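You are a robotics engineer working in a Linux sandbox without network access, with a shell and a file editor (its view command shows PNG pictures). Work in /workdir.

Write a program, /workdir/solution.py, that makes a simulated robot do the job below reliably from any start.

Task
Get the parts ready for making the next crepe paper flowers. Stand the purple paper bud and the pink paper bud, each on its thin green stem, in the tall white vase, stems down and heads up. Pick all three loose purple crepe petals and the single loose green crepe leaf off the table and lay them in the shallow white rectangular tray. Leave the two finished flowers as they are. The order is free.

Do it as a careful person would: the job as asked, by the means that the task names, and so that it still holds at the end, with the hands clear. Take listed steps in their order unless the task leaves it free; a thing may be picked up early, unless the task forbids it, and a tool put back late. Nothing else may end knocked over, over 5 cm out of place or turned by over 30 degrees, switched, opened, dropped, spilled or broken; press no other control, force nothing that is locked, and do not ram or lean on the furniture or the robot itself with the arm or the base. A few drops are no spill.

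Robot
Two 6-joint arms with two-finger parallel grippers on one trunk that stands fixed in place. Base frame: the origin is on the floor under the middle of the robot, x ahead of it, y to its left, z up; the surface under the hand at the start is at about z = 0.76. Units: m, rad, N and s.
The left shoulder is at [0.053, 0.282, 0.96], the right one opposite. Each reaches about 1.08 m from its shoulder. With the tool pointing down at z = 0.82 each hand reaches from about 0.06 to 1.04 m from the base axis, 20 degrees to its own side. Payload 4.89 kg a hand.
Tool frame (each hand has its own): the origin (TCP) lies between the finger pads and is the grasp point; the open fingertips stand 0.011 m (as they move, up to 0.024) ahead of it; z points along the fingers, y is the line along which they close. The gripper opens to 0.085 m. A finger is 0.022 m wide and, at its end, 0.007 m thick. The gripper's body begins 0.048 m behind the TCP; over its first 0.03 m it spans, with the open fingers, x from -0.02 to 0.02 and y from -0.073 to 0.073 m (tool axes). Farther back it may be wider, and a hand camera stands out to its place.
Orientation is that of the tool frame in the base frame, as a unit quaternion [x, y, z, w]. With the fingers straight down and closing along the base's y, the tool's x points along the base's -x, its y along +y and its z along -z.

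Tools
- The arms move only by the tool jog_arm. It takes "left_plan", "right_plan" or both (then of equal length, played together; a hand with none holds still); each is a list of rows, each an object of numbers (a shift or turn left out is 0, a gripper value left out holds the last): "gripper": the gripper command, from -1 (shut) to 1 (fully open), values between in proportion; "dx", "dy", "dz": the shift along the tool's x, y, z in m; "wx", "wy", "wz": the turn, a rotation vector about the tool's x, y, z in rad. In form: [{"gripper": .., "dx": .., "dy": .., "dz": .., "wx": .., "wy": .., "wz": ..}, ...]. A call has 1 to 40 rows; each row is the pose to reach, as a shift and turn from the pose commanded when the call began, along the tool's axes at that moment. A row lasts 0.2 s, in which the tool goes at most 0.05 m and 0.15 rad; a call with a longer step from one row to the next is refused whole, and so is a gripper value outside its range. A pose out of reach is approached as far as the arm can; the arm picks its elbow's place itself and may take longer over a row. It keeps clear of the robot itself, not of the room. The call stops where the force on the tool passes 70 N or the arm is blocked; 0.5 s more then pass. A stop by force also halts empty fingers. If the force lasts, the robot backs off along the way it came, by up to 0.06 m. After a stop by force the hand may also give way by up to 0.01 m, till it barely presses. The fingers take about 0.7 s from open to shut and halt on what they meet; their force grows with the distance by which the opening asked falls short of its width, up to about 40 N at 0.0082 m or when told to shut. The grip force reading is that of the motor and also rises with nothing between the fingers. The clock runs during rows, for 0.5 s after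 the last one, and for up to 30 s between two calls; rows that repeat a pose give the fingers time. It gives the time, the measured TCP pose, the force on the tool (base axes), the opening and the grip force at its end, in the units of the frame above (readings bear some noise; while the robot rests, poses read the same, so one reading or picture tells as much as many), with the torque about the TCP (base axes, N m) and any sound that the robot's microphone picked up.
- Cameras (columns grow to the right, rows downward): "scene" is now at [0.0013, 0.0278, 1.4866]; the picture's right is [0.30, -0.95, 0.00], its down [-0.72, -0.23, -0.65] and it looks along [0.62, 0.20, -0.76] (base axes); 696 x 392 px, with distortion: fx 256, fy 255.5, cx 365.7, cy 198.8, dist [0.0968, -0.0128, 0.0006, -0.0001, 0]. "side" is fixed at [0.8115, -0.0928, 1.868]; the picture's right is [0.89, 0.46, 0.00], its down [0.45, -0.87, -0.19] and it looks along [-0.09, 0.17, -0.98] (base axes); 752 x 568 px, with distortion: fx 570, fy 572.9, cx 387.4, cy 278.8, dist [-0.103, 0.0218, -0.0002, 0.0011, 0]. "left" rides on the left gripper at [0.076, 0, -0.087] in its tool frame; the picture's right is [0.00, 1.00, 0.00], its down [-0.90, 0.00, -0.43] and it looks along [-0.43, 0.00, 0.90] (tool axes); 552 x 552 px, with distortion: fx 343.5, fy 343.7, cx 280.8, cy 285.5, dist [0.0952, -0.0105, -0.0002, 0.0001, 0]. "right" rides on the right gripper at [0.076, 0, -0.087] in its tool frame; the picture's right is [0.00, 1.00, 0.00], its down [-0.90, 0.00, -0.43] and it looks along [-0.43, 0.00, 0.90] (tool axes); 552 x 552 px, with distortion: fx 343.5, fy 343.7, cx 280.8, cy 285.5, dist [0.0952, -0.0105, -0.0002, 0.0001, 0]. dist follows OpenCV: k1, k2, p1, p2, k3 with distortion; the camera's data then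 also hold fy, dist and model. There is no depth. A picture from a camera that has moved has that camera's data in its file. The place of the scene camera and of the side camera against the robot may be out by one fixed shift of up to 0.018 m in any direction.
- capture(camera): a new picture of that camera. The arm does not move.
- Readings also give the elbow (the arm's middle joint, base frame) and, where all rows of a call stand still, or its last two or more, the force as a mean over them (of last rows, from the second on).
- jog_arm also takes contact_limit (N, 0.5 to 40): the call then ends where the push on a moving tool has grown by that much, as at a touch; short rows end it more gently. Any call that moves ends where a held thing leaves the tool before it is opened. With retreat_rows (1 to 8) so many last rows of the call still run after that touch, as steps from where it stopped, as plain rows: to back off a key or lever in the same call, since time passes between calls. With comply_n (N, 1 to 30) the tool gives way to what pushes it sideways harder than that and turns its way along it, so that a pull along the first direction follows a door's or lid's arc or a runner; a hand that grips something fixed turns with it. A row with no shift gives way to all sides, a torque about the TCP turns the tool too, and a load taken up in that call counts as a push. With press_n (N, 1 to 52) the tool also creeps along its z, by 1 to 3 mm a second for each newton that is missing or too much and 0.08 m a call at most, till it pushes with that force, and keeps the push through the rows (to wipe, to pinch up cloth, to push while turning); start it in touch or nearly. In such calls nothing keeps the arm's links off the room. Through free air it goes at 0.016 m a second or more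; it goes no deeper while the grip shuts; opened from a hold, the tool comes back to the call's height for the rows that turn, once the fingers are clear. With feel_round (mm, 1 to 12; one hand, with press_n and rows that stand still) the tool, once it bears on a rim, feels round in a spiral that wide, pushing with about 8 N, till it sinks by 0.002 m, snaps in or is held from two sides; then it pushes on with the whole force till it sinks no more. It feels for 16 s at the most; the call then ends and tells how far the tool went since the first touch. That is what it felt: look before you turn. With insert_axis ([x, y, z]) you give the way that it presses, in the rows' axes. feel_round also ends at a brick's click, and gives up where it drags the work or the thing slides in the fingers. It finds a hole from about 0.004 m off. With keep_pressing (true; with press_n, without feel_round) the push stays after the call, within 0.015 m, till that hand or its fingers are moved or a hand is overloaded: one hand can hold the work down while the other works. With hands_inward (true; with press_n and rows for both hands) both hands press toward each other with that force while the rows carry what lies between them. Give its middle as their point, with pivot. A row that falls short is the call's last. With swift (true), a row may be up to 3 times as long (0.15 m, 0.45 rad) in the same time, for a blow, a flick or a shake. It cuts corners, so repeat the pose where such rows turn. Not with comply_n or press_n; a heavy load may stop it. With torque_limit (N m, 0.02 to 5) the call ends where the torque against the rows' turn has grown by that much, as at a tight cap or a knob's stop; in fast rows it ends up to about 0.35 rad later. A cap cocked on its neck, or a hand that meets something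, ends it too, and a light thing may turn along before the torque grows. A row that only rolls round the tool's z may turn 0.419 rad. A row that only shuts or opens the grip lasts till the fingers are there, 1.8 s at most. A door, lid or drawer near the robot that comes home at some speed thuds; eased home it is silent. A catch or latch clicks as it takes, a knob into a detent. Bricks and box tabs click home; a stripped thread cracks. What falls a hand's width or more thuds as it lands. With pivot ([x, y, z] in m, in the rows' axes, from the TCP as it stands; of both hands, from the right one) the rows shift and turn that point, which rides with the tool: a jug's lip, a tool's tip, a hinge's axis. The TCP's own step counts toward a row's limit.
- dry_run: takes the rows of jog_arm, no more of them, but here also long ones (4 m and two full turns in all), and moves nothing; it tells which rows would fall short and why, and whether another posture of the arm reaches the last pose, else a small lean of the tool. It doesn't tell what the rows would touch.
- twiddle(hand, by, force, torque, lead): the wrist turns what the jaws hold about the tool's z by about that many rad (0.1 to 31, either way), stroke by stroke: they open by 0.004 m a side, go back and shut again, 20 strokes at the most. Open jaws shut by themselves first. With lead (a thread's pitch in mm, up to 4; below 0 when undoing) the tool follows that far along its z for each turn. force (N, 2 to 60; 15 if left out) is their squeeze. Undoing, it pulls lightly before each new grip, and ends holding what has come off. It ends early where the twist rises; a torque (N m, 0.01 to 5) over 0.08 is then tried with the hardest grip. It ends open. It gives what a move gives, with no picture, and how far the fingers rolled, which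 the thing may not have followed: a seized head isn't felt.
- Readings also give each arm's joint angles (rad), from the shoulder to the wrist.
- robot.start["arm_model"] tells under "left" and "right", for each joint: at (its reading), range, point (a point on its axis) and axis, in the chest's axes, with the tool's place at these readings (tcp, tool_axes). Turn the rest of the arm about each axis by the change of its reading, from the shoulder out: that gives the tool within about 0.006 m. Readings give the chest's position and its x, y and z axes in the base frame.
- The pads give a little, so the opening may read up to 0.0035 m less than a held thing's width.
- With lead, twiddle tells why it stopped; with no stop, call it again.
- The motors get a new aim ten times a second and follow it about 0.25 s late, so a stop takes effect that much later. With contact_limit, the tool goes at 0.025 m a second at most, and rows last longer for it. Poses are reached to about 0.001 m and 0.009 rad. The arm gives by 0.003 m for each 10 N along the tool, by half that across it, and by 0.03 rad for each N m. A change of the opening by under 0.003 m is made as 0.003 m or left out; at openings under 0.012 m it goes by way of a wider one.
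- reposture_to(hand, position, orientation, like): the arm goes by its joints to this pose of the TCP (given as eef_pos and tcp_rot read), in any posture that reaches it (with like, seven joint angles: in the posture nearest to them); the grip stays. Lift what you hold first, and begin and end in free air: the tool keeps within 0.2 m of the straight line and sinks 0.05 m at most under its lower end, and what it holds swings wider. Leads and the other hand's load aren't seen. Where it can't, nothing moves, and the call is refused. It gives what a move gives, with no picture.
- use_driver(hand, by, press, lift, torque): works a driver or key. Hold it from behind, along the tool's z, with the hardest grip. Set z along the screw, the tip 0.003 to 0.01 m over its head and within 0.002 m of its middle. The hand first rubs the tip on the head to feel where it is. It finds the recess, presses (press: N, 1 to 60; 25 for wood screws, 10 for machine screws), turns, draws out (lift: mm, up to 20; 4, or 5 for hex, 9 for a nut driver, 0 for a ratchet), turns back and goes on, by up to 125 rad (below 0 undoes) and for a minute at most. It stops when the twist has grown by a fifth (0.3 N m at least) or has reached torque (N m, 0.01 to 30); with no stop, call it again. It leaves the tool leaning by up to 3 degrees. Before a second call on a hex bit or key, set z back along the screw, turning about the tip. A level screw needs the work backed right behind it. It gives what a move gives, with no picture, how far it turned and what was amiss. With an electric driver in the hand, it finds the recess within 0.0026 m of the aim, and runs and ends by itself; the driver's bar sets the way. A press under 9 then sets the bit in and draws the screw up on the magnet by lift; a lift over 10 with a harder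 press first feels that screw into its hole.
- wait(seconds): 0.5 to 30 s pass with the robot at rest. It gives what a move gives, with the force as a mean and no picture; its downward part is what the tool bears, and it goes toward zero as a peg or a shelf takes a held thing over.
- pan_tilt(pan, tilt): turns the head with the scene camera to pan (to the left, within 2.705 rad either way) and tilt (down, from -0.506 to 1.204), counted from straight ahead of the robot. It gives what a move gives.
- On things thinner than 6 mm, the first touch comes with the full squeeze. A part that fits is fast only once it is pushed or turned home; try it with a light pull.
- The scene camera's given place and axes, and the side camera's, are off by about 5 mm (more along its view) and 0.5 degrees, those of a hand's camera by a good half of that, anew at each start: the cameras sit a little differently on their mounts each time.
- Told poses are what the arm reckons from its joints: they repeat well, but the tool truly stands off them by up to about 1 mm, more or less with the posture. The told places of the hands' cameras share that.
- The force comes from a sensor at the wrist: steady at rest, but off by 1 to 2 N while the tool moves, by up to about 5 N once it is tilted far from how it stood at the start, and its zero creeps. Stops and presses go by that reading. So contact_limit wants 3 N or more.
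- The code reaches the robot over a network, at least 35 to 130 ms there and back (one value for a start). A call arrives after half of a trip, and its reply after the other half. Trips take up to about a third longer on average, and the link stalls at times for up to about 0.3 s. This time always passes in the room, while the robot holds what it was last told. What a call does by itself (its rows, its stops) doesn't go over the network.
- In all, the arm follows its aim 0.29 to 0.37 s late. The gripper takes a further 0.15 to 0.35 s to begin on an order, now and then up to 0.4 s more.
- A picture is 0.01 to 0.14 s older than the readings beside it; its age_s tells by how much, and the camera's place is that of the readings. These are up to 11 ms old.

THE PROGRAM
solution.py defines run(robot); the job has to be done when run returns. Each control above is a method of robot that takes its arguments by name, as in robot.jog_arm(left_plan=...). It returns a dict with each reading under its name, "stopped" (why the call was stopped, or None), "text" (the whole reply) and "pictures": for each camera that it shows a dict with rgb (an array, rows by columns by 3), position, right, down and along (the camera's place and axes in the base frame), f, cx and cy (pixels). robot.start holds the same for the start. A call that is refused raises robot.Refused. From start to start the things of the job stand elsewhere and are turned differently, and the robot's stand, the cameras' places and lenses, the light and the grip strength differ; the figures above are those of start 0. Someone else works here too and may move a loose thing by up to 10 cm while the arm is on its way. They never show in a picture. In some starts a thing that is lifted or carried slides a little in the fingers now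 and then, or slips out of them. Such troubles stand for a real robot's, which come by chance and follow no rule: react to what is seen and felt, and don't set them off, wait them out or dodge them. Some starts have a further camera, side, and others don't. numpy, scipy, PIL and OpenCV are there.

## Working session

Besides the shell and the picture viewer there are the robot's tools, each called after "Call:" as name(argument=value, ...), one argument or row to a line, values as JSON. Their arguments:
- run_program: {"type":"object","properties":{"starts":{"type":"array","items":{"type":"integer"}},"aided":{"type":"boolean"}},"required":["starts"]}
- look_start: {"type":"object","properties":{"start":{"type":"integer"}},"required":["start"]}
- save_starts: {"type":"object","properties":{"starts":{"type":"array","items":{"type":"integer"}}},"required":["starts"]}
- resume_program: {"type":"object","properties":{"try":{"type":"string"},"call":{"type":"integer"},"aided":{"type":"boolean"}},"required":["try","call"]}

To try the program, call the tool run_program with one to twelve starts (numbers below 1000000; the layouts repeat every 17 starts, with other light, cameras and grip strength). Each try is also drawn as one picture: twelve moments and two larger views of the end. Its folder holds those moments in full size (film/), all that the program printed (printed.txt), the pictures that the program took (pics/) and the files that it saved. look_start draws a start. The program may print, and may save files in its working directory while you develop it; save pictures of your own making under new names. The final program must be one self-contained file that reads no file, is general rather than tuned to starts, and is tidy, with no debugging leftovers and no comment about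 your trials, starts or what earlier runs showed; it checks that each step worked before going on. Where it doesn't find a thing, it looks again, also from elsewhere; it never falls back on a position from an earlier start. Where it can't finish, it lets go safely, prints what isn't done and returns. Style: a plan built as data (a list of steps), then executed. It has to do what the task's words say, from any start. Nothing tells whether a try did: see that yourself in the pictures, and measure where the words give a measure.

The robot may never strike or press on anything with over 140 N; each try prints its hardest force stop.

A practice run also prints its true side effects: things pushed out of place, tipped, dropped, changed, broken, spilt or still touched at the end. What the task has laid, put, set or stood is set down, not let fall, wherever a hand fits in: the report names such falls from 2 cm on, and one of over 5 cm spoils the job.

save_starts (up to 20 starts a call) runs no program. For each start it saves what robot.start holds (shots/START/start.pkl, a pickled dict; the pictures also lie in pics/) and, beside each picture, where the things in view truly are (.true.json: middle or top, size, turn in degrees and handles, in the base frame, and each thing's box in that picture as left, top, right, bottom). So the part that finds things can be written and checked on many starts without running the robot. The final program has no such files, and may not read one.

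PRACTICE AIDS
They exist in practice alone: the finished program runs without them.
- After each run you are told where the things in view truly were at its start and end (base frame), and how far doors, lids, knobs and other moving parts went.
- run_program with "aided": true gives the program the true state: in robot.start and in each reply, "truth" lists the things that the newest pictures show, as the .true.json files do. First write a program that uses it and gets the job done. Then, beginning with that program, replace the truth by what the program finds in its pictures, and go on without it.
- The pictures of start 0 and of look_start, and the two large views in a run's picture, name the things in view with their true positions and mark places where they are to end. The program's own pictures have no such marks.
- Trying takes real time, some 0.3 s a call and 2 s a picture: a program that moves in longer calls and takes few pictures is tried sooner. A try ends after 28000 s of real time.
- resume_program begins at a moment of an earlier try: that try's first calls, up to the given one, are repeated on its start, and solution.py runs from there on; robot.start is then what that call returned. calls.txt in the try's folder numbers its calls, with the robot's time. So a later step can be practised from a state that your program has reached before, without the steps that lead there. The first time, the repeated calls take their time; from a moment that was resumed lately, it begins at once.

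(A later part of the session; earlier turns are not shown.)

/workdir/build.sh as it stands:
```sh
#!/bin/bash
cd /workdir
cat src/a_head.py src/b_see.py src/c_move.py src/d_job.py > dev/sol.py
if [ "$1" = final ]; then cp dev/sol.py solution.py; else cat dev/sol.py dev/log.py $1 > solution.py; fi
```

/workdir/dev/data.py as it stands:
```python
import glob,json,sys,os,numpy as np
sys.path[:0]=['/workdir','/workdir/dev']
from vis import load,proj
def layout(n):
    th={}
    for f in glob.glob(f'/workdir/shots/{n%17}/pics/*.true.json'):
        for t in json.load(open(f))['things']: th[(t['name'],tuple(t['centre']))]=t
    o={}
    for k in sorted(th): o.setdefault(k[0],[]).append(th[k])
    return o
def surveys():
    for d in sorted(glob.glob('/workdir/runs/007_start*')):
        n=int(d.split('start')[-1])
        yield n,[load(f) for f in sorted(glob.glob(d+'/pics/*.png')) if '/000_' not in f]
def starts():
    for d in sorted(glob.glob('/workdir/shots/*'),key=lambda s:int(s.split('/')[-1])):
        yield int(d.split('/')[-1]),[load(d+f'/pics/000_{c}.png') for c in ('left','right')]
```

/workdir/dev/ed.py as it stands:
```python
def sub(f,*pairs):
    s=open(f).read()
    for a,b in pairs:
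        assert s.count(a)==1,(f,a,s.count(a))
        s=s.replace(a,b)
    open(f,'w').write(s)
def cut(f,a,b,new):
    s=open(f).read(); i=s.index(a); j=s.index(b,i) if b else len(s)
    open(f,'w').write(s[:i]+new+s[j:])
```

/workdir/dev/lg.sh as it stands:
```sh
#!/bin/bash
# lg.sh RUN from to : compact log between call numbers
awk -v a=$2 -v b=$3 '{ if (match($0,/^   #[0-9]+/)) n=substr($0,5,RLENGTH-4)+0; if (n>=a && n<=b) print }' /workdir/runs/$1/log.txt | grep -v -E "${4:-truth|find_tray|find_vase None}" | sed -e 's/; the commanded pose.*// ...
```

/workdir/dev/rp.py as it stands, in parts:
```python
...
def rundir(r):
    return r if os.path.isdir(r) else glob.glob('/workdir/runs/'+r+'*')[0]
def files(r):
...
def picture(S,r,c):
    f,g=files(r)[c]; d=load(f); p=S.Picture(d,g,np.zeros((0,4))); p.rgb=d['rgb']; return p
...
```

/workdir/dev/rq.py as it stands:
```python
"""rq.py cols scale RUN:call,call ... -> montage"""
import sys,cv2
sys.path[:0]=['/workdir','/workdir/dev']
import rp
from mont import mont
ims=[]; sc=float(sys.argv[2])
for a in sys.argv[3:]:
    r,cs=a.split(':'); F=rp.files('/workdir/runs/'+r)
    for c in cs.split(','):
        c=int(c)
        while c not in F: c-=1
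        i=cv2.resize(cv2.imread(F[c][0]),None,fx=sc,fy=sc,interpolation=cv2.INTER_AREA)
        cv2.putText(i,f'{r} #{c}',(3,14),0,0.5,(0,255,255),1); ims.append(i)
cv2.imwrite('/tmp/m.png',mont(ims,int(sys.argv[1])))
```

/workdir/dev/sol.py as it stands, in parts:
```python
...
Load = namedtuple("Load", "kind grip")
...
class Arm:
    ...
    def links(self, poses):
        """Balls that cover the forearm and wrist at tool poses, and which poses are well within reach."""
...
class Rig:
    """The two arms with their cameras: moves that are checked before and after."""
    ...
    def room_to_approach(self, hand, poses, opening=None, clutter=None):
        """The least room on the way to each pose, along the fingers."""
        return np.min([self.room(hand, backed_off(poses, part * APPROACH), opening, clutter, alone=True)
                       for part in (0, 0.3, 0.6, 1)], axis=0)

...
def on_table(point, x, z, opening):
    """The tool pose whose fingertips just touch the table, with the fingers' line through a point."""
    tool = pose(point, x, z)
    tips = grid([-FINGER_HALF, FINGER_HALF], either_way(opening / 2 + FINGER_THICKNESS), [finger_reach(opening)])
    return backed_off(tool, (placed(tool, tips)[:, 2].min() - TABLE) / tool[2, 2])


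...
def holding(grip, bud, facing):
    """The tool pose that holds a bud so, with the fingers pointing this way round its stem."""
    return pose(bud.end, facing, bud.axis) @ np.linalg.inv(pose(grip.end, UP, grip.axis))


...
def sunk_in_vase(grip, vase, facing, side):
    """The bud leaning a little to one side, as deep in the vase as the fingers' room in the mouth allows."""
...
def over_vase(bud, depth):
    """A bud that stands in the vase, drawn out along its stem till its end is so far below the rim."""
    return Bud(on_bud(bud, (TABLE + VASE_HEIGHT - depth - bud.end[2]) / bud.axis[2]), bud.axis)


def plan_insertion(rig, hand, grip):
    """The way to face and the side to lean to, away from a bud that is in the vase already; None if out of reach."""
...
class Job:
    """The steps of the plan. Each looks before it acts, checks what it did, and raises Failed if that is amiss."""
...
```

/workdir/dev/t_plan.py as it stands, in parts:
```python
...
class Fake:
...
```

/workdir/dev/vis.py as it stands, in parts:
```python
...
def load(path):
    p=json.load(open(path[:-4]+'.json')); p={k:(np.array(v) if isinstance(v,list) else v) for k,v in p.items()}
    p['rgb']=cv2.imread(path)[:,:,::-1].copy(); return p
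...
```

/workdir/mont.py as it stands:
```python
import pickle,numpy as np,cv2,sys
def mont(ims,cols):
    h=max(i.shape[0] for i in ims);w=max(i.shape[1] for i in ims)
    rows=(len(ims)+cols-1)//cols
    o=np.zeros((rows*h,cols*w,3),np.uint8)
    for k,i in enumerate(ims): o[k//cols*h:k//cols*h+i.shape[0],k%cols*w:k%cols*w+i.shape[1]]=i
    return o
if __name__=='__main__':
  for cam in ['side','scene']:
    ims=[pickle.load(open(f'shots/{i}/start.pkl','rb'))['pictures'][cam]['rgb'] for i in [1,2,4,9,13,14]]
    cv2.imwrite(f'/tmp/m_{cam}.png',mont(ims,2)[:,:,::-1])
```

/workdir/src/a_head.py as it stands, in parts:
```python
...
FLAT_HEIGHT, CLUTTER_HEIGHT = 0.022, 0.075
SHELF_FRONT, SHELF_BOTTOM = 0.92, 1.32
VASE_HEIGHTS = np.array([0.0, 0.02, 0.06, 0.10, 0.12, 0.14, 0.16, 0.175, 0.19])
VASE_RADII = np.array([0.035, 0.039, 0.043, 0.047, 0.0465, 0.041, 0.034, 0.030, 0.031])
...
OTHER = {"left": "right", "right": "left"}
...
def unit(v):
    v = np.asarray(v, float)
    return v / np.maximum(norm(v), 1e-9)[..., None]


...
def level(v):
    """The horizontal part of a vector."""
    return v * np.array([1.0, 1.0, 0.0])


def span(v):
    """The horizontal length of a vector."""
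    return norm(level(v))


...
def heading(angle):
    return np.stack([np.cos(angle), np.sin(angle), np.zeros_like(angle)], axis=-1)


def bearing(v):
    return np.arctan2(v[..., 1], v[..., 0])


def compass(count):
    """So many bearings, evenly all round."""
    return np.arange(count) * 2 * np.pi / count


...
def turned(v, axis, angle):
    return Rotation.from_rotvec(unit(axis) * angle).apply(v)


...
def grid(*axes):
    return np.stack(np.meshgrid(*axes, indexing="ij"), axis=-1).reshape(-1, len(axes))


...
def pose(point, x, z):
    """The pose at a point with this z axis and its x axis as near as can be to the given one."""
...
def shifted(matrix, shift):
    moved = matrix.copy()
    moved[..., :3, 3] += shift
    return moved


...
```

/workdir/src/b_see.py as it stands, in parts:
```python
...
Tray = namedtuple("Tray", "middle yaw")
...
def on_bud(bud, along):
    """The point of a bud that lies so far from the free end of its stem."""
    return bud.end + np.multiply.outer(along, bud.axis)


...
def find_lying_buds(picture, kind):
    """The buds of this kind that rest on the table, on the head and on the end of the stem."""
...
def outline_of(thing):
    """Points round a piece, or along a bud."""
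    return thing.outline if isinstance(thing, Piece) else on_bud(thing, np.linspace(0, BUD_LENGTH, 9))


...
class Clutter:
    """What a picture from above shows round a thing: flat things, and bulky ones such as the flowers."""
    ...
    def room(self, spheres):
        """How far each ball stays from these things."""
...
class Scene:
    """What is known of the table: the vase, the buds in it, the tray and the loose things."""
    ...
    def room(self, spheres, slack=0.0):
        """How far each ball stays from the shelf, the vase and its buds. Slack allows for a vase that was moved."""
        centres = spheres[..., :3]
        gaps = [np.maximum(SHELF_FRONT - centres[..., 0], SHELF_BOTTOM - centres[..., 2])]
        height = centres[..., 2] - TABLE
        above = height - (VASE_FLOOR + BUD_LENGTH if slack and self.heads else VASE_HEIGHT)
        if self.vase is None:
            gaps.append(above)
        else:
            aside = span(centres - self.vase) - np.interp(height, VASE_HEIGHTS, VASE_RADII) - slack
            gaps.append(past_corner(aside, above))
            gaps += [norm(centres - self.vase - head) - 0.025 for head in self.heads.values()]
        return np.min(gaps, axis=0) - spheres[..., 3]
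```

View /tmp/m.png

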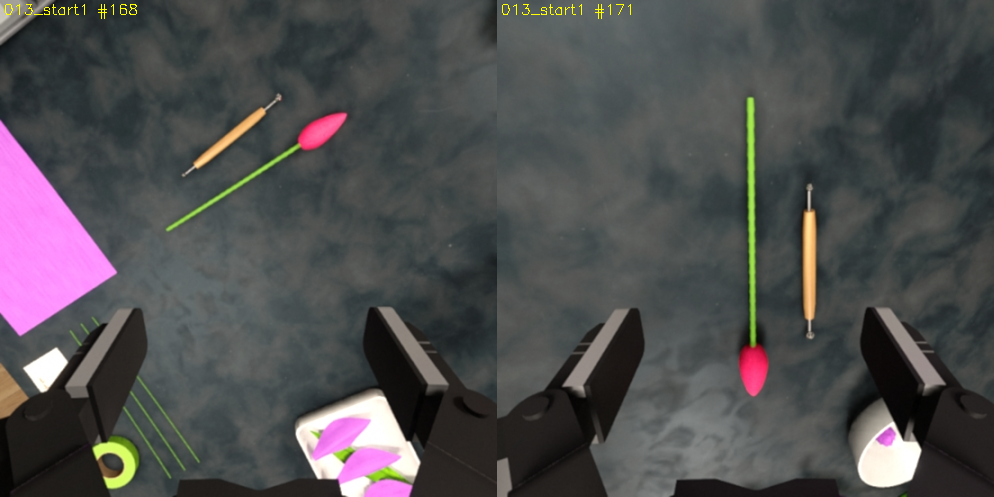

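```bash
cd /workdir && sed -n 1,40p dev/t_plan.py; cat > /tmp/t.py <<'E'
import sys,pickle; sys.path[:0]=['/workdir','/workdir/dev']
import numpy as np, sol as S, rp
from itertools import product
np.set_printoptions(precision=3,suppress=True,linewidth=200)
class R: start=pickle.load(open('/workdir/shots/1/start.pkl','rb'))
sc=S.Scene(); rig=S.Rig(R,sc); sc.vase=np.array([0.65,-0.245,0.76]); sc.tray=S.Tray(np.array([0.5,0,0.76]),0)
p=rp.picture(S,'013_start1',168); bud=S.find_lying_buds(p,'pink bud')[0]
own=S.outline_of(bud)[:,None]+0.005*S.heading(S.compass(4)); cl=S.Clutter(p,sc.tray,own.reshape(-1,3))
axis=S.unit(S.level(bud.axis))
for hand in S.HANDS:
  for along in (0.118,0.1,0.08):
    rolls=[0,0.09,0.18,0.27]
    P=np.array([S.on_table(S.on_bud(bud,along),-axis,S.turned(-S.UP,axis,r),S.AROUND_STEM) for r in rolls])
    print(hand,along,P[:,0,2],rig.room_to_approach(hand,P,S.AROUND_STEM,cl),rig.room_to_approach(hand,P,S.AROUND_STEM),rig.arms[hand].links(P)[1])
E
python /tmp/t.py
```

```text
import sys,time,pickle; sys.path[:0]=['/workdir/dev']
from data import *; import sol as S
from scipy.spatial.transform import Rotation as R
np.set_printoptions(precision=3,suppress=True,linewidth=200)
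class Fake:
    def __init__(s,n):
        s.start=pickle.load(open(f'/workdir/shots/{n}/start.pkl','rb')); s.r={k:v for k,v in s.start.items() if k!='pictures'}; s.t=0
    def jog_arm(s,**k):
        for h in S.HANDS:
            if h+'_plan' in k:
                rows=k[h+'_plan']; l=rows[-1]; A=R.from_quat(s.r[h+'_tcp_rot']); s.t+=0.2*len(rows)+.5
                s.r[h+'_eef_pos']=np.array(s.r[h+'_eef_pos'])+A.apply([l.get(q,0) for q in('dx','dy','dz')]); s.r[h+'_tcp_rot']=(A*R.from_rotvec([l.get(q,0) for q in('wx','wy','wz')])).as_quat()
                if 'gripper' in l: s.r[h+'_finger_gap']=max((l['gripper']+1)/2*.085,.0048)
        return s.r
if __name__=='__main__':
  for n in range(17):
    L=layout(n); f=Fake(n); job=S.Job(f); rig,sc=job.rig,job.scene; rig.reading=f.r; rig.see=lambda h:None
    out=[]
    try:
        for h,x,y in S.SURVEY: rig.look_down(h,np.array([[x,y,.76]]),.55)
        sc.vase=S.at_height(np.array(L['tall vase'][0]['centre']),.76); T=L['petal tray'][0]; sc.tray=S.Tray(S.at_height(np.array(T['centre']),.76),np.radians(T['yaw']))
        for kind,T in zip(S.BUDS,L['paper bud']):
            ax=S.heading(np.radians(T['yaw'])); bud=S.Bud(np.array(T['centre'])-ax*.1235,ax); t0=f.t
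            rig.park('right'); rig.look_down("left",S.outline_of(bud),.38,S.either_way(0,1.2,2.2)); tool=S.plan_stem_grasp(rig,'left',bud,None)
            rig.travel('left',S.backed_off(tool,S.APPROACH)); rig.set_jaws('left',0); rig.loads['left']=S.Load(kind,S.grip_seen(tool,bud)); out.append(('z',tool[:3,2],round(S.held_at(rig.loads['left'].grip),3)))
            job.measure_grip=lambda h,p:S.bud_in(rig.pose(h),rig.loads[h].grip); job.vase_stays=lambda p:True
            h=job.pass_bud('left'); out.append(('H',rig.pose(h)[:3,3])); way=S.plan_insertion(rig,h,S.HIGH_GRIP); b=S.sunk_in_vase(S.HIGH_GRIP,sc.vase,*way)
            ok=job.insert_bud(h); out.append((ok,round(np.degrees(S.bearing(way[0]))),way[1],round(b.end[2],3),round(f.t-t0)))
            sc.heads[kind]=S.unit(S.level(b.axis))*.028+.222*S.UP
    except S.Failed as e: out.append(e)
    print(n,*out)Traceback (most recent call last):
  File "/tmp/t.py", line 7, in <module>
    p=rp.picture(S,'013_start1',168); bud=S.find_lying_buds(p,'pink bud')[0]
  File "/workdir/dev/rp.py", line 18, in picture
    f,g=files(r)[c]; d=load(f); p=S.Picture(d,g,np.zeros((0,4))); p.rgb=d['rgb']; return p
        ~~~~~~~~^^^
KeyError: 168
```

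```bash
cd /workdir && python - <<'E'
import sys; sys.path.insert(0,'dev')
from ed import sub
sub('dev/rp.py',("else glob.glob('/workdir/runs/'+r+'*')[0]","else sorted(glob.glob('/workdir/runs/'+r+'*'))[0]"))
E
python /tmp/t.py
```

```text
left 0.118 [0.    0.09  0.179 0.267] [-1.    -1.    -1.     0.023] [-1.    -1.    -1.     0.136] [False False False  True]
left 0.1 [0.    0.09  0.179 0.267] [-1.    -1.    -1.     0.022] [-1.    -1.    -1.     0.136] [False False False  True]
left 0.08 [0.    0.09  0.179 0.267] [-1.    -1.     0.018  0.022] [-1.    -1.     0.13   0.136] [False False  True  True]
right 0.118 [0.    0.09  0.179 0.267] [-1.    -1.     0.011  0.019] [-1.    -1.     0.011  0.019] [False False  True  True]
right 0.1 [0.    0.09  0.179 0.267] [-1.    -1.    -1.     0.014] [-1.    -1.    -1.     0.014] [False False False  True]
right 0.08 [0.    0.09  0.179 0.267] [-1.   -1.   -1.    0.01] [-1.   -1.   -1.    0.01] [False False False  True]
```

```bash
cd /workdir && cat > /tmp/t.py <<'E'
import sys,pickle; sys.path[:0]=['/workdir','/workdir/dev']
import numpy as np, sol as S, rp, inspect
np.set_printoptions(precision=3,suppress=True,linewidth=200)
class R: start=pickle.load(open('/workdir/shots/1/start.pkl','rb'))
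sc=S.Scene(); rig=S.Rig(R,sc); a=rig.arms['left']; print(vars(a)); print(R.start['arm_model']['left']['range'])
for z in (0.785,0.82,0.89):
  for roll in (0,0.09,0.18):
    r=np.arange(0.8,1.05,0.002)
    P=S.pose(a.base*[1,1,0]+np.outer(r,[1,0,0])+z*S.UP,np.array([0,1.,0]),np.array([np.sin(roll),0,-np.cos(roll)]))
    print(z,roll,r[a.links(P)[1]].max())
E
python /tmp/t.py; dev/lg.sh 013_start13 150 182 | cut -c1-200
```

```text
{'base': array([0.06, 0.42, 0.96]), 'offsets': array([ 0.   , -0.138, -0.138, -0.007, -0.007, -0.134, -0.134]), 'upper': np.float64(0.4249975328744325), 'fore': np.float64(0.39199133546894493), 'wrist': np.float64(0.10004615569252652), 'tool': np.float64(0.24201676)}
[[-2.96706, 2.96706], [-1.65806, 1.95477], [0.0, 0.0], [0.03491, 2.86234], [-1.15192, 4.76475], [-2.96706, 2.96706], [-3.05433, 3.05433]]
0.785 0 0.9160000000000001
0.785 0.09 0.9380000000000002
0.785 0.18 0.9580000000000002
0.82 0 0.9120000000000001
0.82 0.09 0.9340000000000002
0.82 0.18 0.9560000000000002
0.89 0 0.9000000000000001
0.89 0.09 0.9240000000000002
0.89 0.18 0.9460000000000002
   #150 right 2 rows  t 296.7 [0.4824, 0.0732, 0.792] gap 0.0537 F [0.6, 0.0, 1.7] 
>> lift [., right]
   #151 right 6 rows  t 298.7 [0.4821, 0.073, 0.8966] gap 0.0537 F [-0.1, 0.2, 0.8] 
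>> check_tray [., right, petal]
>> look_at_tray [., right]
   #152 right 10 rows  t 301.7 [0.5358, 0.1113, 1.1035] gap 0.0852 F [-0.3, -0.4, 0.5] 
   #153 capture right
  = look_at_tray . (0.2s)
  covered {'leaf': np.float32(0.51), 'petal': np.float32(2.17)}
  = attempt True (1.0s)
>> attempt [., [stand_in_vase, purple bud]]
>> stand_in_vase [., purple bud]
>> next_loose [., purple bud]
  = next_loose Bud([0.7797 0.1472 0.7621],[ 0.0255 -0.9988  0.0411]) (0.0s)
>> take_bud [., left, purple bud, Bud([0.7797 0.1472 0.7621],[ 0.0255 -0.9988  0.0411])]
   #154 right 15 rows  t 305.9 [0.4206, -0.4996, 1.2189] gap 0.0852 F [0.2, 0.5, 0.8] 
>> look_closer [., left, purple bud, Bud([0.7797 0.1472 0.7621],[ 0.0255 -0.9988  0.0411])]
   #155 left 21 rows  t 311.0 [0.7292, -0.0013, 1.0484] gap 0.0852 F [-0.3, -0.1, -0.2] 
   #156 capture left
  = find_vase [ 0.424 -0.15   0.76 ] (0.0s)
  = look_closer [Bud([0.7793 0.1485 0.7623],[ 0.0349 -0.9986  0.0405]), .] (0.3s)
  = plan_stem_grasp Pose([0.7835 0.0307 0.7839],x[-0.03  1.    0.  ],z[ 0.  0. -1.]) (0.0s)
   #157 left 10 rows  t 314.3 [0.7842, 0.0305, 0.889] gap 0.0852 F [-0.7, 0.6, 0.0] 
   #158 capture left
   #159 left 1 rows  t 316.7 [0.7841, 0.0303, 0.889] gap 0.0183 F [-0.6, 0.0, 0.1] 
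>> land [., left, Pose([0.7836 0.028  0.7839],x[-0.03  1.    0.  ],z[ 0.  0. -1.])]
   #160 left 4 rows  t 318.3 [0.7834, 0.0276, 0.7998] gap 0.0183 F [-0.9, -0.1, 0.0] 
   #161 left 6 rows {'contact_limit': 3} t 320.2 [0.7837, 0.0278, 0.7837] gap 0.0183 F [0.0, -0.3, 0.9] stopped in row 6 (left hand): touch
   #162 left 1 rows  t 321.6 [0.7837, 0.0278, 0.7837] gap 0.0051 F [0.0, 0.1, 0.2] 
>> lift [., left]
   #163 left 6 rows  t 323.6 [0.7837, 0.0288, 0.8891] gap 0.0051 F [-0.8, 0.5, -0.2] 
  = take_bud left (0.6s)
>> pass_bud [., left]
  = plan_handover [Pose([0.6804 0.0136 1.1689],x[-0.02  0.03 -1.  ],z[ 0.57 -0.82 -0.03]), [0.5735 0.8192 0.    ]] (0.0s)
   #164 left 13 rows  t 327.1 [0.6801, 0.0131, 1.1683] gap 0.0045 F [1.3, -2.5, -1.1] 
   #165 right 11 rows  t 330.2 [0.6291, -0.0837, 1.3227] gap 0.0852 F [0.6, -0.2, 1.5] 
   #166 capture right
>> measure_grip [., left, .]
  = measure_grip Bud([0.6876 0.0022 1.0454],[ 0.0131 -0.0154  0.9998]) (0.0s)
   #167 right 3 rows  t 331.8 [0.6531, -0.0572, 1.2831] gap 0.0351 F [0.6, -0.3, 2.2] 
   #168 right 2 rows  t 333.0 [0.671, -0.0275, 1.2484] gap 0.0351 F [0.2, -0.1, 2.4] 
   #169 right 7 rows {'contact_limit': 3} t 335.2 [0.6838, -0.0103, 1.2265] gap 0.0351 F [0.8, -0.3, 2.2] 
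   #170 right 1 rows  t 337.0 [0.6837, -0.0103, 1.2266] gap 0.0048 F [0.1, -0.4, 2.3] 
   #171 left 1 rows  t 338.4 [0.6802, 0.0129, 1.1684] gap 0.03 F [1.3, -1.9, -1.0] 
   #172 left 6 rows  t 340.4 [0.6046, 0.1187, 1.1729] gap 0.03 F [2.0, -2.9, -0.9] 
  = pass_bud right (0.3s)
>> insert_bud [., right]
   #173 left 14 rows  t 344.1 [0.4208, 0.5002, 1.2203] gap 0.03 F [-0.3, 0.5, -0.2] 
  = plan_insertion [[0.1835 0.983  0.    ], 1] (0.1s)
   #174 right 13 rows  t 347.7 [0.3861, -0.2829, 1.1797] gap 0.0048 F [1.5, 0.3, 1.9] 
   #175 right 1 rows  t 348.7 [0.3844, -0.283, 1.1565] gap 0.0048 F [1.0, -0.1, 2.0] 
   #176 capture right
>> vase_stays [., [.]]
  = find_vase [ 0.425 -0.15   0.76 ] (0.1s)
  = vase_stays True (0.1s)
   #177 right 6 rows  t 350.9 [0.4108, -0.1433, 1.1564] gap 0.0048 F [1.2, -0.1, 1.6] 
   #178 left 17 rows  t 354.8 [0.1674, -0.0332, 1.2488] gap 0.0852 F [-0.1, -1.5, -0.8] 
!! FAILED Failed('the left hand did not get to its place (it fell short)')
>> get_clear [.]
>> draw_back [., left]
>> draw_back [., right]
>> put_back [., left]
>> put_back [., right]
   #179 left 14 rows  t 358.5 [0.4213, 0.4993, 1.2218] gap 0.0852 F [-0.8, 0.3, 0.0] 
   #180 right 10 rows  t 361.3 [0.639, -0.0747, 1.2248] gap 0.0045 F [0.1, -0.5, 0.8] 
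   #181 capture right
   #182 right 22 rows  t 366.8 [0.6448, -0.2648, 0.8962] gap 0.0045 F [0.7, 0.1, 2.5] 
```

```bash
cd /workdir && grep -n -A3 -E '^(178|177)[ :]' runs/013_start13/calls.txt | cut -c1-300 | head -12; ls runs/013_start13/film; python - <<'E'
import cv2,glob,sys
sys.path.insert(0,'/workdir/dev')
from mont import mont
fs=sorted(glob.glob('/workdir/runs/013_start13/film/*.png'))
ims=[cv2.imread(f) for f in fs]
print([i.shape for i in ims])
cv2.imwrite('/tmp/m.png',mont([cv2.resize(ims[k],(640,480)) for k in (5,6,12,13) if k<len(ims)],2))
E
```

```text
177:177 350.9 s jog_arm
178:178 354.8 s jog_arm
179-179 358.5 s jog_arm
180-180 361.3 s jog_arm
181-181 361.5 s capture
00_0s.png
01_28s.png
02_61s.png
03_97s.png
04_123s.png
05_158s.png
06_235s.png
07_299s.png
08_374s.png
09_467s.png
10_577s.png
11_683s.png
[(400, 640, 3), (400, 640, 3), (400, 640, 3), (400, 640, 3), (400, 640, 3), (400, 640, 3), (400, 640, 3), (400, 640, 3), (400, 640, 3), (400, 640, 3), (400, 640, 3), (400, 640, 3)]
```

View /tmp/m.png

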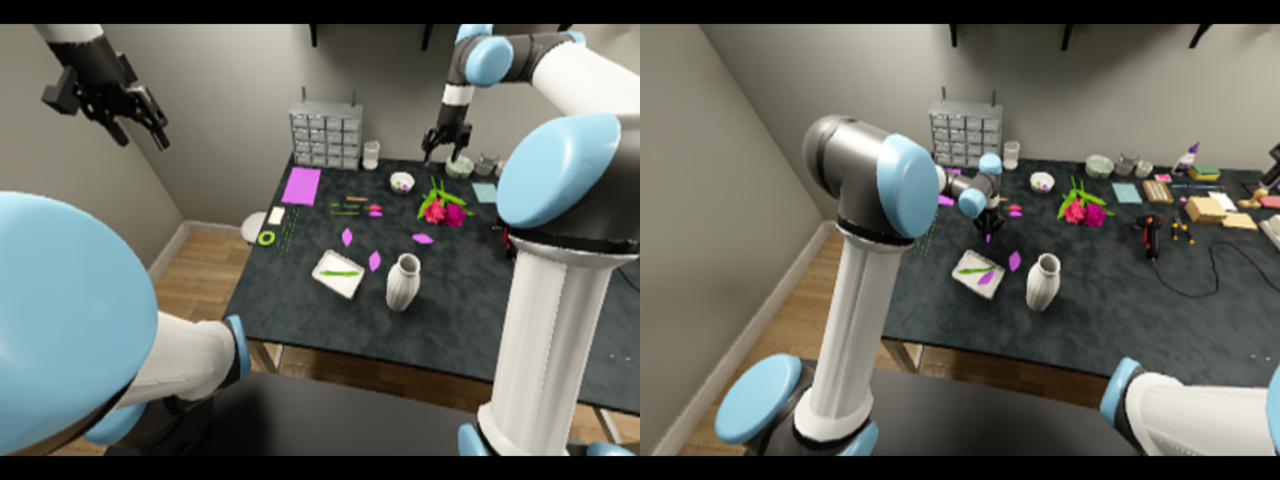

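```bash
cd /workdir && python - <<'E'
import sys; sys.path.insert(0,'dev')
from ed import sub
sub('src/a_head.py',("SHELF_FRONT, SHELF_BOTTOM = 0.92, 1.32\n","SHELF_FRONT, SHELF_BOTTOM, TRUNK_RADIUS = 0.92, 1.32, 0.14\n"))
sub('src/b_see.py',("gaps = [np.maximum(SHELF_FRONT - centres[..., 0], SHELF_BOTTOM - centres[..., 2])]","gaps = [np.maximum(SHELF_FRONT - centres[..., 0], SHELF_BOTTOM - centres[..., 2]), span(centres) - TRUNK_RADIUS]"),
('"""How far each ball stays from the shelf, the vase and its buds. Slack allows for a vase that was moved."""','"""How far each ball stays from the shelf, the trunk, the vase and its buds. Slack allows for a moved vase."""'))
E
./build.sh; cat > /tmp/t.py <<'E'
import sys,pickle; sys.path[:0]=['/workdir','/workdir/dev']
from t_plan import *
from data import layout
print([tuple(np.round(layout(n)['tall vase'][0]['centre'][:2],2).tolist()) for n in range(17)])
f=Fake(0); job=S.Job(f); rig,sc=job.rig,job.scene; rig.reading=f.r
def put(h,P): f.r[h+'_eef_pos']=P[:3,3]; f.r[h+'_tcp_rot']=R.from_matrix(P[:3,:3]).as_quat()
def best(hand,facing,side):
    w=S.OTHER[hand]; bud=S.over_vase(S.sunk_in_vase(S.HIGH_GRIP,sc.vase,facing,side),-0.025); put(hand,S.holding(S.HIGH_GRIP,bud,facing))
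    mid=sc.vase+0.27*S.UP
    G=S.grid(S.compass(48),[0.5,0.7,0.95,1.3],[0.5,0.42,0.34],[0,.6,-.6]); sights=S.unit(S.heading(G[:,0])-G[:,1:2]*S.UP); rolls=G[:,3]
    eyes=mid-G[:,2:3]*sights
    poses=(S.pose(eyes,S.unit(S.level(rig.arms[w].base-mid))-S.UP,sights)@S.pose(np.zeros(3),S.heading(rolls),0.17*S.heading(rolls)+S.UP)); poses=S.shifted(poses,-poses[:,:3,:3]@S.CAMERA_IN_TOOL)
    ok=rig.room(w,poses,S.WIDE)>0.025
    inc=np.abs(sights@np.cross(S.UP,facing))
    return (inc*ok).max()
for hand in S.HANDS:
  print(hand,'inserts')
  for x in (0.33,0.38,0.43,0.5,0.6,0.7,0.8,0.9,1.0,1.08):
    row=[]
    for y in (0.12,0.0,-0.08,-0.15,-0.25,-0.33,-0.42):
        sc.vase=np.array([x,y,.76]); rig.loads={hand:S.Load('pink bud',S.HIGH_GRIP),S.OTHER[hand]:None}; f.r[hand+'_finger_gap']=.005
        way=S.plan_insertion(rig,hand,S.HIGH_GRIP)
        row.append('     -    ' if way is None else '%4d %.2f '%(np.degrees(S.bearing(way[0])),best(hand,*way)))
    print(x,*row,sep='\t')
E
python /tmp/t.py
```

```text
[(0.99, -0.08), (0.66, -0.25), (0.74, -0.24), (0.78, -0.05), (0.68, -0.11), (0.66, -0.1), (0.77, -0.06), (0.79, -0.16), (0.67, -0.14), (0.86, -0.22), (0.73, -0.33), (0.7, -0.2), (0.68, -0.15), (0.42, -0.15), (0.78, 0.02), (0.8, -0.06), (0.68, -0.23)]
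left inserts
0.33	 -90 0.67 	 -85 0.65 	 -75 0.86 	 -78 0.88 	 -82 0.89 	 -84 0.82 	 -86 0.55 
0.38	 -86 0.61 	 -81 0.62 	 -71 0.61 	 -75 0.59 	 -78 0.55 	 -81 0.82 	 -83 0.56 
0.43	 -67 0.77 	 -62 0.72 	 -67 0.72 	 -71 0.62 	 -75 0.59 	 -78 0.55 	 -80 0.64 
0.5	 -62 0.88 	 -57 0.82 	 -62 0.75 	 -66 0.79 	 -71 0.74 	 -73 0.72 	 -76 0.75 
0.6	 -43 0.89 	 -52 0.89 	 -57 0.89 	 -60 0.87 	 -65 0.87 	 -68 0.86 	     -    
0.7	 -39 0.89 	 -47 0.89 	 -52 0.89 	 -56 0.89 	 -60 0.89 	 -63 0.89 	     -    
0.8	 -36 0.89 	 -43 0.89 	 -48 0.89 	 -51 0.89 	     -    	     -    	     -    
0.9	 -33 0.89 	 -40 0.89 	 -45 0.89 	     -    	     -    	     -    	     -    
1.0	     -    	     -    	     -    	     -    	     -    	     -    	     -    
1.08	     -    	     -    	     -    	     -    	     -    	     -    	     -    
right inserts
0.33	  77 0.88 	  85 0.65 	  94 0.69 	  87 0.69 	     -    	     -    	     -    
0.38	  73 0.59 	  81 0.62 	  75 0.63 	  83 0.59 	  85 0.58 	     -    	     -    
0.43	  69 0.61 	  62 0.72 	  71 0.78 	  79 0.74 	  67 0.77 	  70 0.68 	  57 0.79 
0.5	  65 0.73 	  57 0.82 	  52 0.89 	  60 0.89 	  49 0.89 	  54 0.86 	  42 0.89 
0.6	  59 0.87 	  52 0.89 	  46 0.89 	  40 0.89 	  31 0.89 	  23 0.89 	  14 0.89 
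0.7	  54 0.89 	  47 0.89 	  42 0.89 	  37 0.89 	  29 0.89 	  22 0.89 	  14 0.89 
0.8	  50 0.89 	  43 0.89 	  38 0.89 	  34 0.89 	  27 0.89 	  21 0.89 	  14 0.89 
0.9	     -    	  40 0.89 	  36 0.89 	  32 0.89 	  25 0.89 	  20 0.89 	  14 0.89 
1.0	     -    	     -    	     -    	 -12 0.66 	  10 0.84 	   5 0.81 	     -    
1.08	     -    	     -    	     -    	     -    	     -    	     -    	     -    
```

```bash
cd /workdir && python - <<'E'
import sys; sys.path.insert(0,'dev')
from ed import sub,cut
sub('src/b_see.py',("gaps = [np.maximum(SHELF_FRONT - centres[..., 0], SHELF_BOTTOM - centres[..., 2]), span(centres) - TRUNK_RADIUS]",
"""shelf = SHELF_FRONT if self.vase is None else max(SHELF_FRONT, self.vase[0] - 0.03)
        gaps = [np.maximum(shelf - centres[..., 0], SHELF_BOTTOM - centres[..., 2]), span(centres) - TRUNK_RADIUS]"""))
E
dev/lg.sh 013_start3 203 214 'find_tray|truth (crepe|glue|mag|pink|wire|petal|crum|flor|butt|top|sec|ball|scrap|gift|tape)'; python dev/rq.py 3 0.8 013_start3:196,206,209,213,265,410
```

```text
   #203 left 1 rows  t 335.8 [0.6115, 0.0132, 1.1687] gap 0.03 F [8.1, 1.2, -0.8] 
   #204 left 6 rows  t 337.8 [0.537, 0.1193, 1.174] gap 0.03 F [9.0, 0.4, -0.1] 
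  = pass_bud right (0.3s)
>> insert_bud [., right]
   #205 left 14 rows  t 341.4 [0.4208, 0.5008, 1.22] gap 0.03 F [0.5, -0.2, 1.1] 
  = plan_insertion [[0.752  0.6592 0.    ], 1] (0.1s)
   #206 right 5 rows  t 343.4 [0.671, -0.132, 1.1562] gap 0.0048 F [2.4, 3.8, 0.4] 
   #207 capture right
        truth paper bud [0.681, -0.129, 1.101] {'yaw': 108.0, 'tilt': 94, 'foot_top_z': [0.977, 1.225]}
        truth tall vase [0.784, -0.054, 0.855] {'yaw': 74.0, 'tilt': 0, 'foot_top_z': [0.76, 0.95]}
        truth paper bud [0.925, 0.081, 0.767] {'yaw': -91.0, 'tilt': 2, 'foot_top_z': [0.752, 0.782]}
>> vase_stays [., [.]]
  = find_vase [ 0.783 -0.053  0.76 ] (0.1s)
  = vase_stays True (0.1s)
   #208 right 6 rows  t 345.5 [0.7763, -0.0394, 1.1558] gap 0.0048 F [2.9, 3.4, 0.2] 
   #209 left 9 rows  t 348.2 [0.554, 0.1996, 1.2629] gap 0.0852 F [6.2, 0.8, 1.1] 
   #210 capture left
        truth paper bud [0.786, -0.038, 1.1] {'yaw': 103.0, 'tilt': 95, 'foot_top_z': [0.976, 1.224]}
        truth tall vase [0.784, -0.054, 0.855] {'yaw': 74.0, 'tilt': 0, 'foot_top_z': [0.76, 0.95]}
        truth paper bud [0.925, 0.081, 0.767] {'yaw': -91.0, 'tilt': 2, 'foot_top_z': [0.752, 0.782]}
>> measure_grip [., right, .]
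  = measure_grip Bud([ 0.7868 -0.0466  0.9794],[-0.0089  0.0848  0.9964]) (0.0s)
>> vase_stays [., [.]]
  = find_vase [ 0.781 -0.053  0.76 ] (0.1s)
  = vase_stays True (0.1s)
>> vase_stays [., [., .]]
  = find_vase [ 0.782 -0.054  0.76 ] (0.1s)
  = vase_stays True (0.1s)
   #211 right 1 rows  t 349.5 [0.7729, -0.0446, 1.1411] gap 0.0048 F [2.7, 3.8, 0.2] 
   #212 right 15 rows {'contact_limit': 3} t 353.3 [0.7736, -0.0494, 1.0766] gap 0.0048 F [2.6, 3.5, 0.4] 
   #213 capture left
        truth paper bud [0.784, -0.047, 1.021] {'yaw': 109.0, 'tilt': 95, 'foot_top_z': [0.897, 1.145]}
        truth tall vase [0.784, -0.054, 0.855] {'yaw': 74.0, 'tilt': 0, 'foot_top_z': [0.76, 0.95]}
        truth paper bud [0.925, 0.081, 0.767] {'yaw': -91.0, 'tilt': 2, 'foot_top_z': [0.752, 0.782]}
>> measure_grip [., right, .]
!! FAILED Failed('the purple bud is not to be seen in the right hand')
>> get_clear [.]
>> draw_back [., left]
>> draw_back [., right]
>> put_back [., left]
>> put_back [., right]
   #214 left 9 rows  t 356.2 [0.4186, 0.4991, 1.2195] gap 0.0852 F [0.5, -0.7, 1.1] 
```

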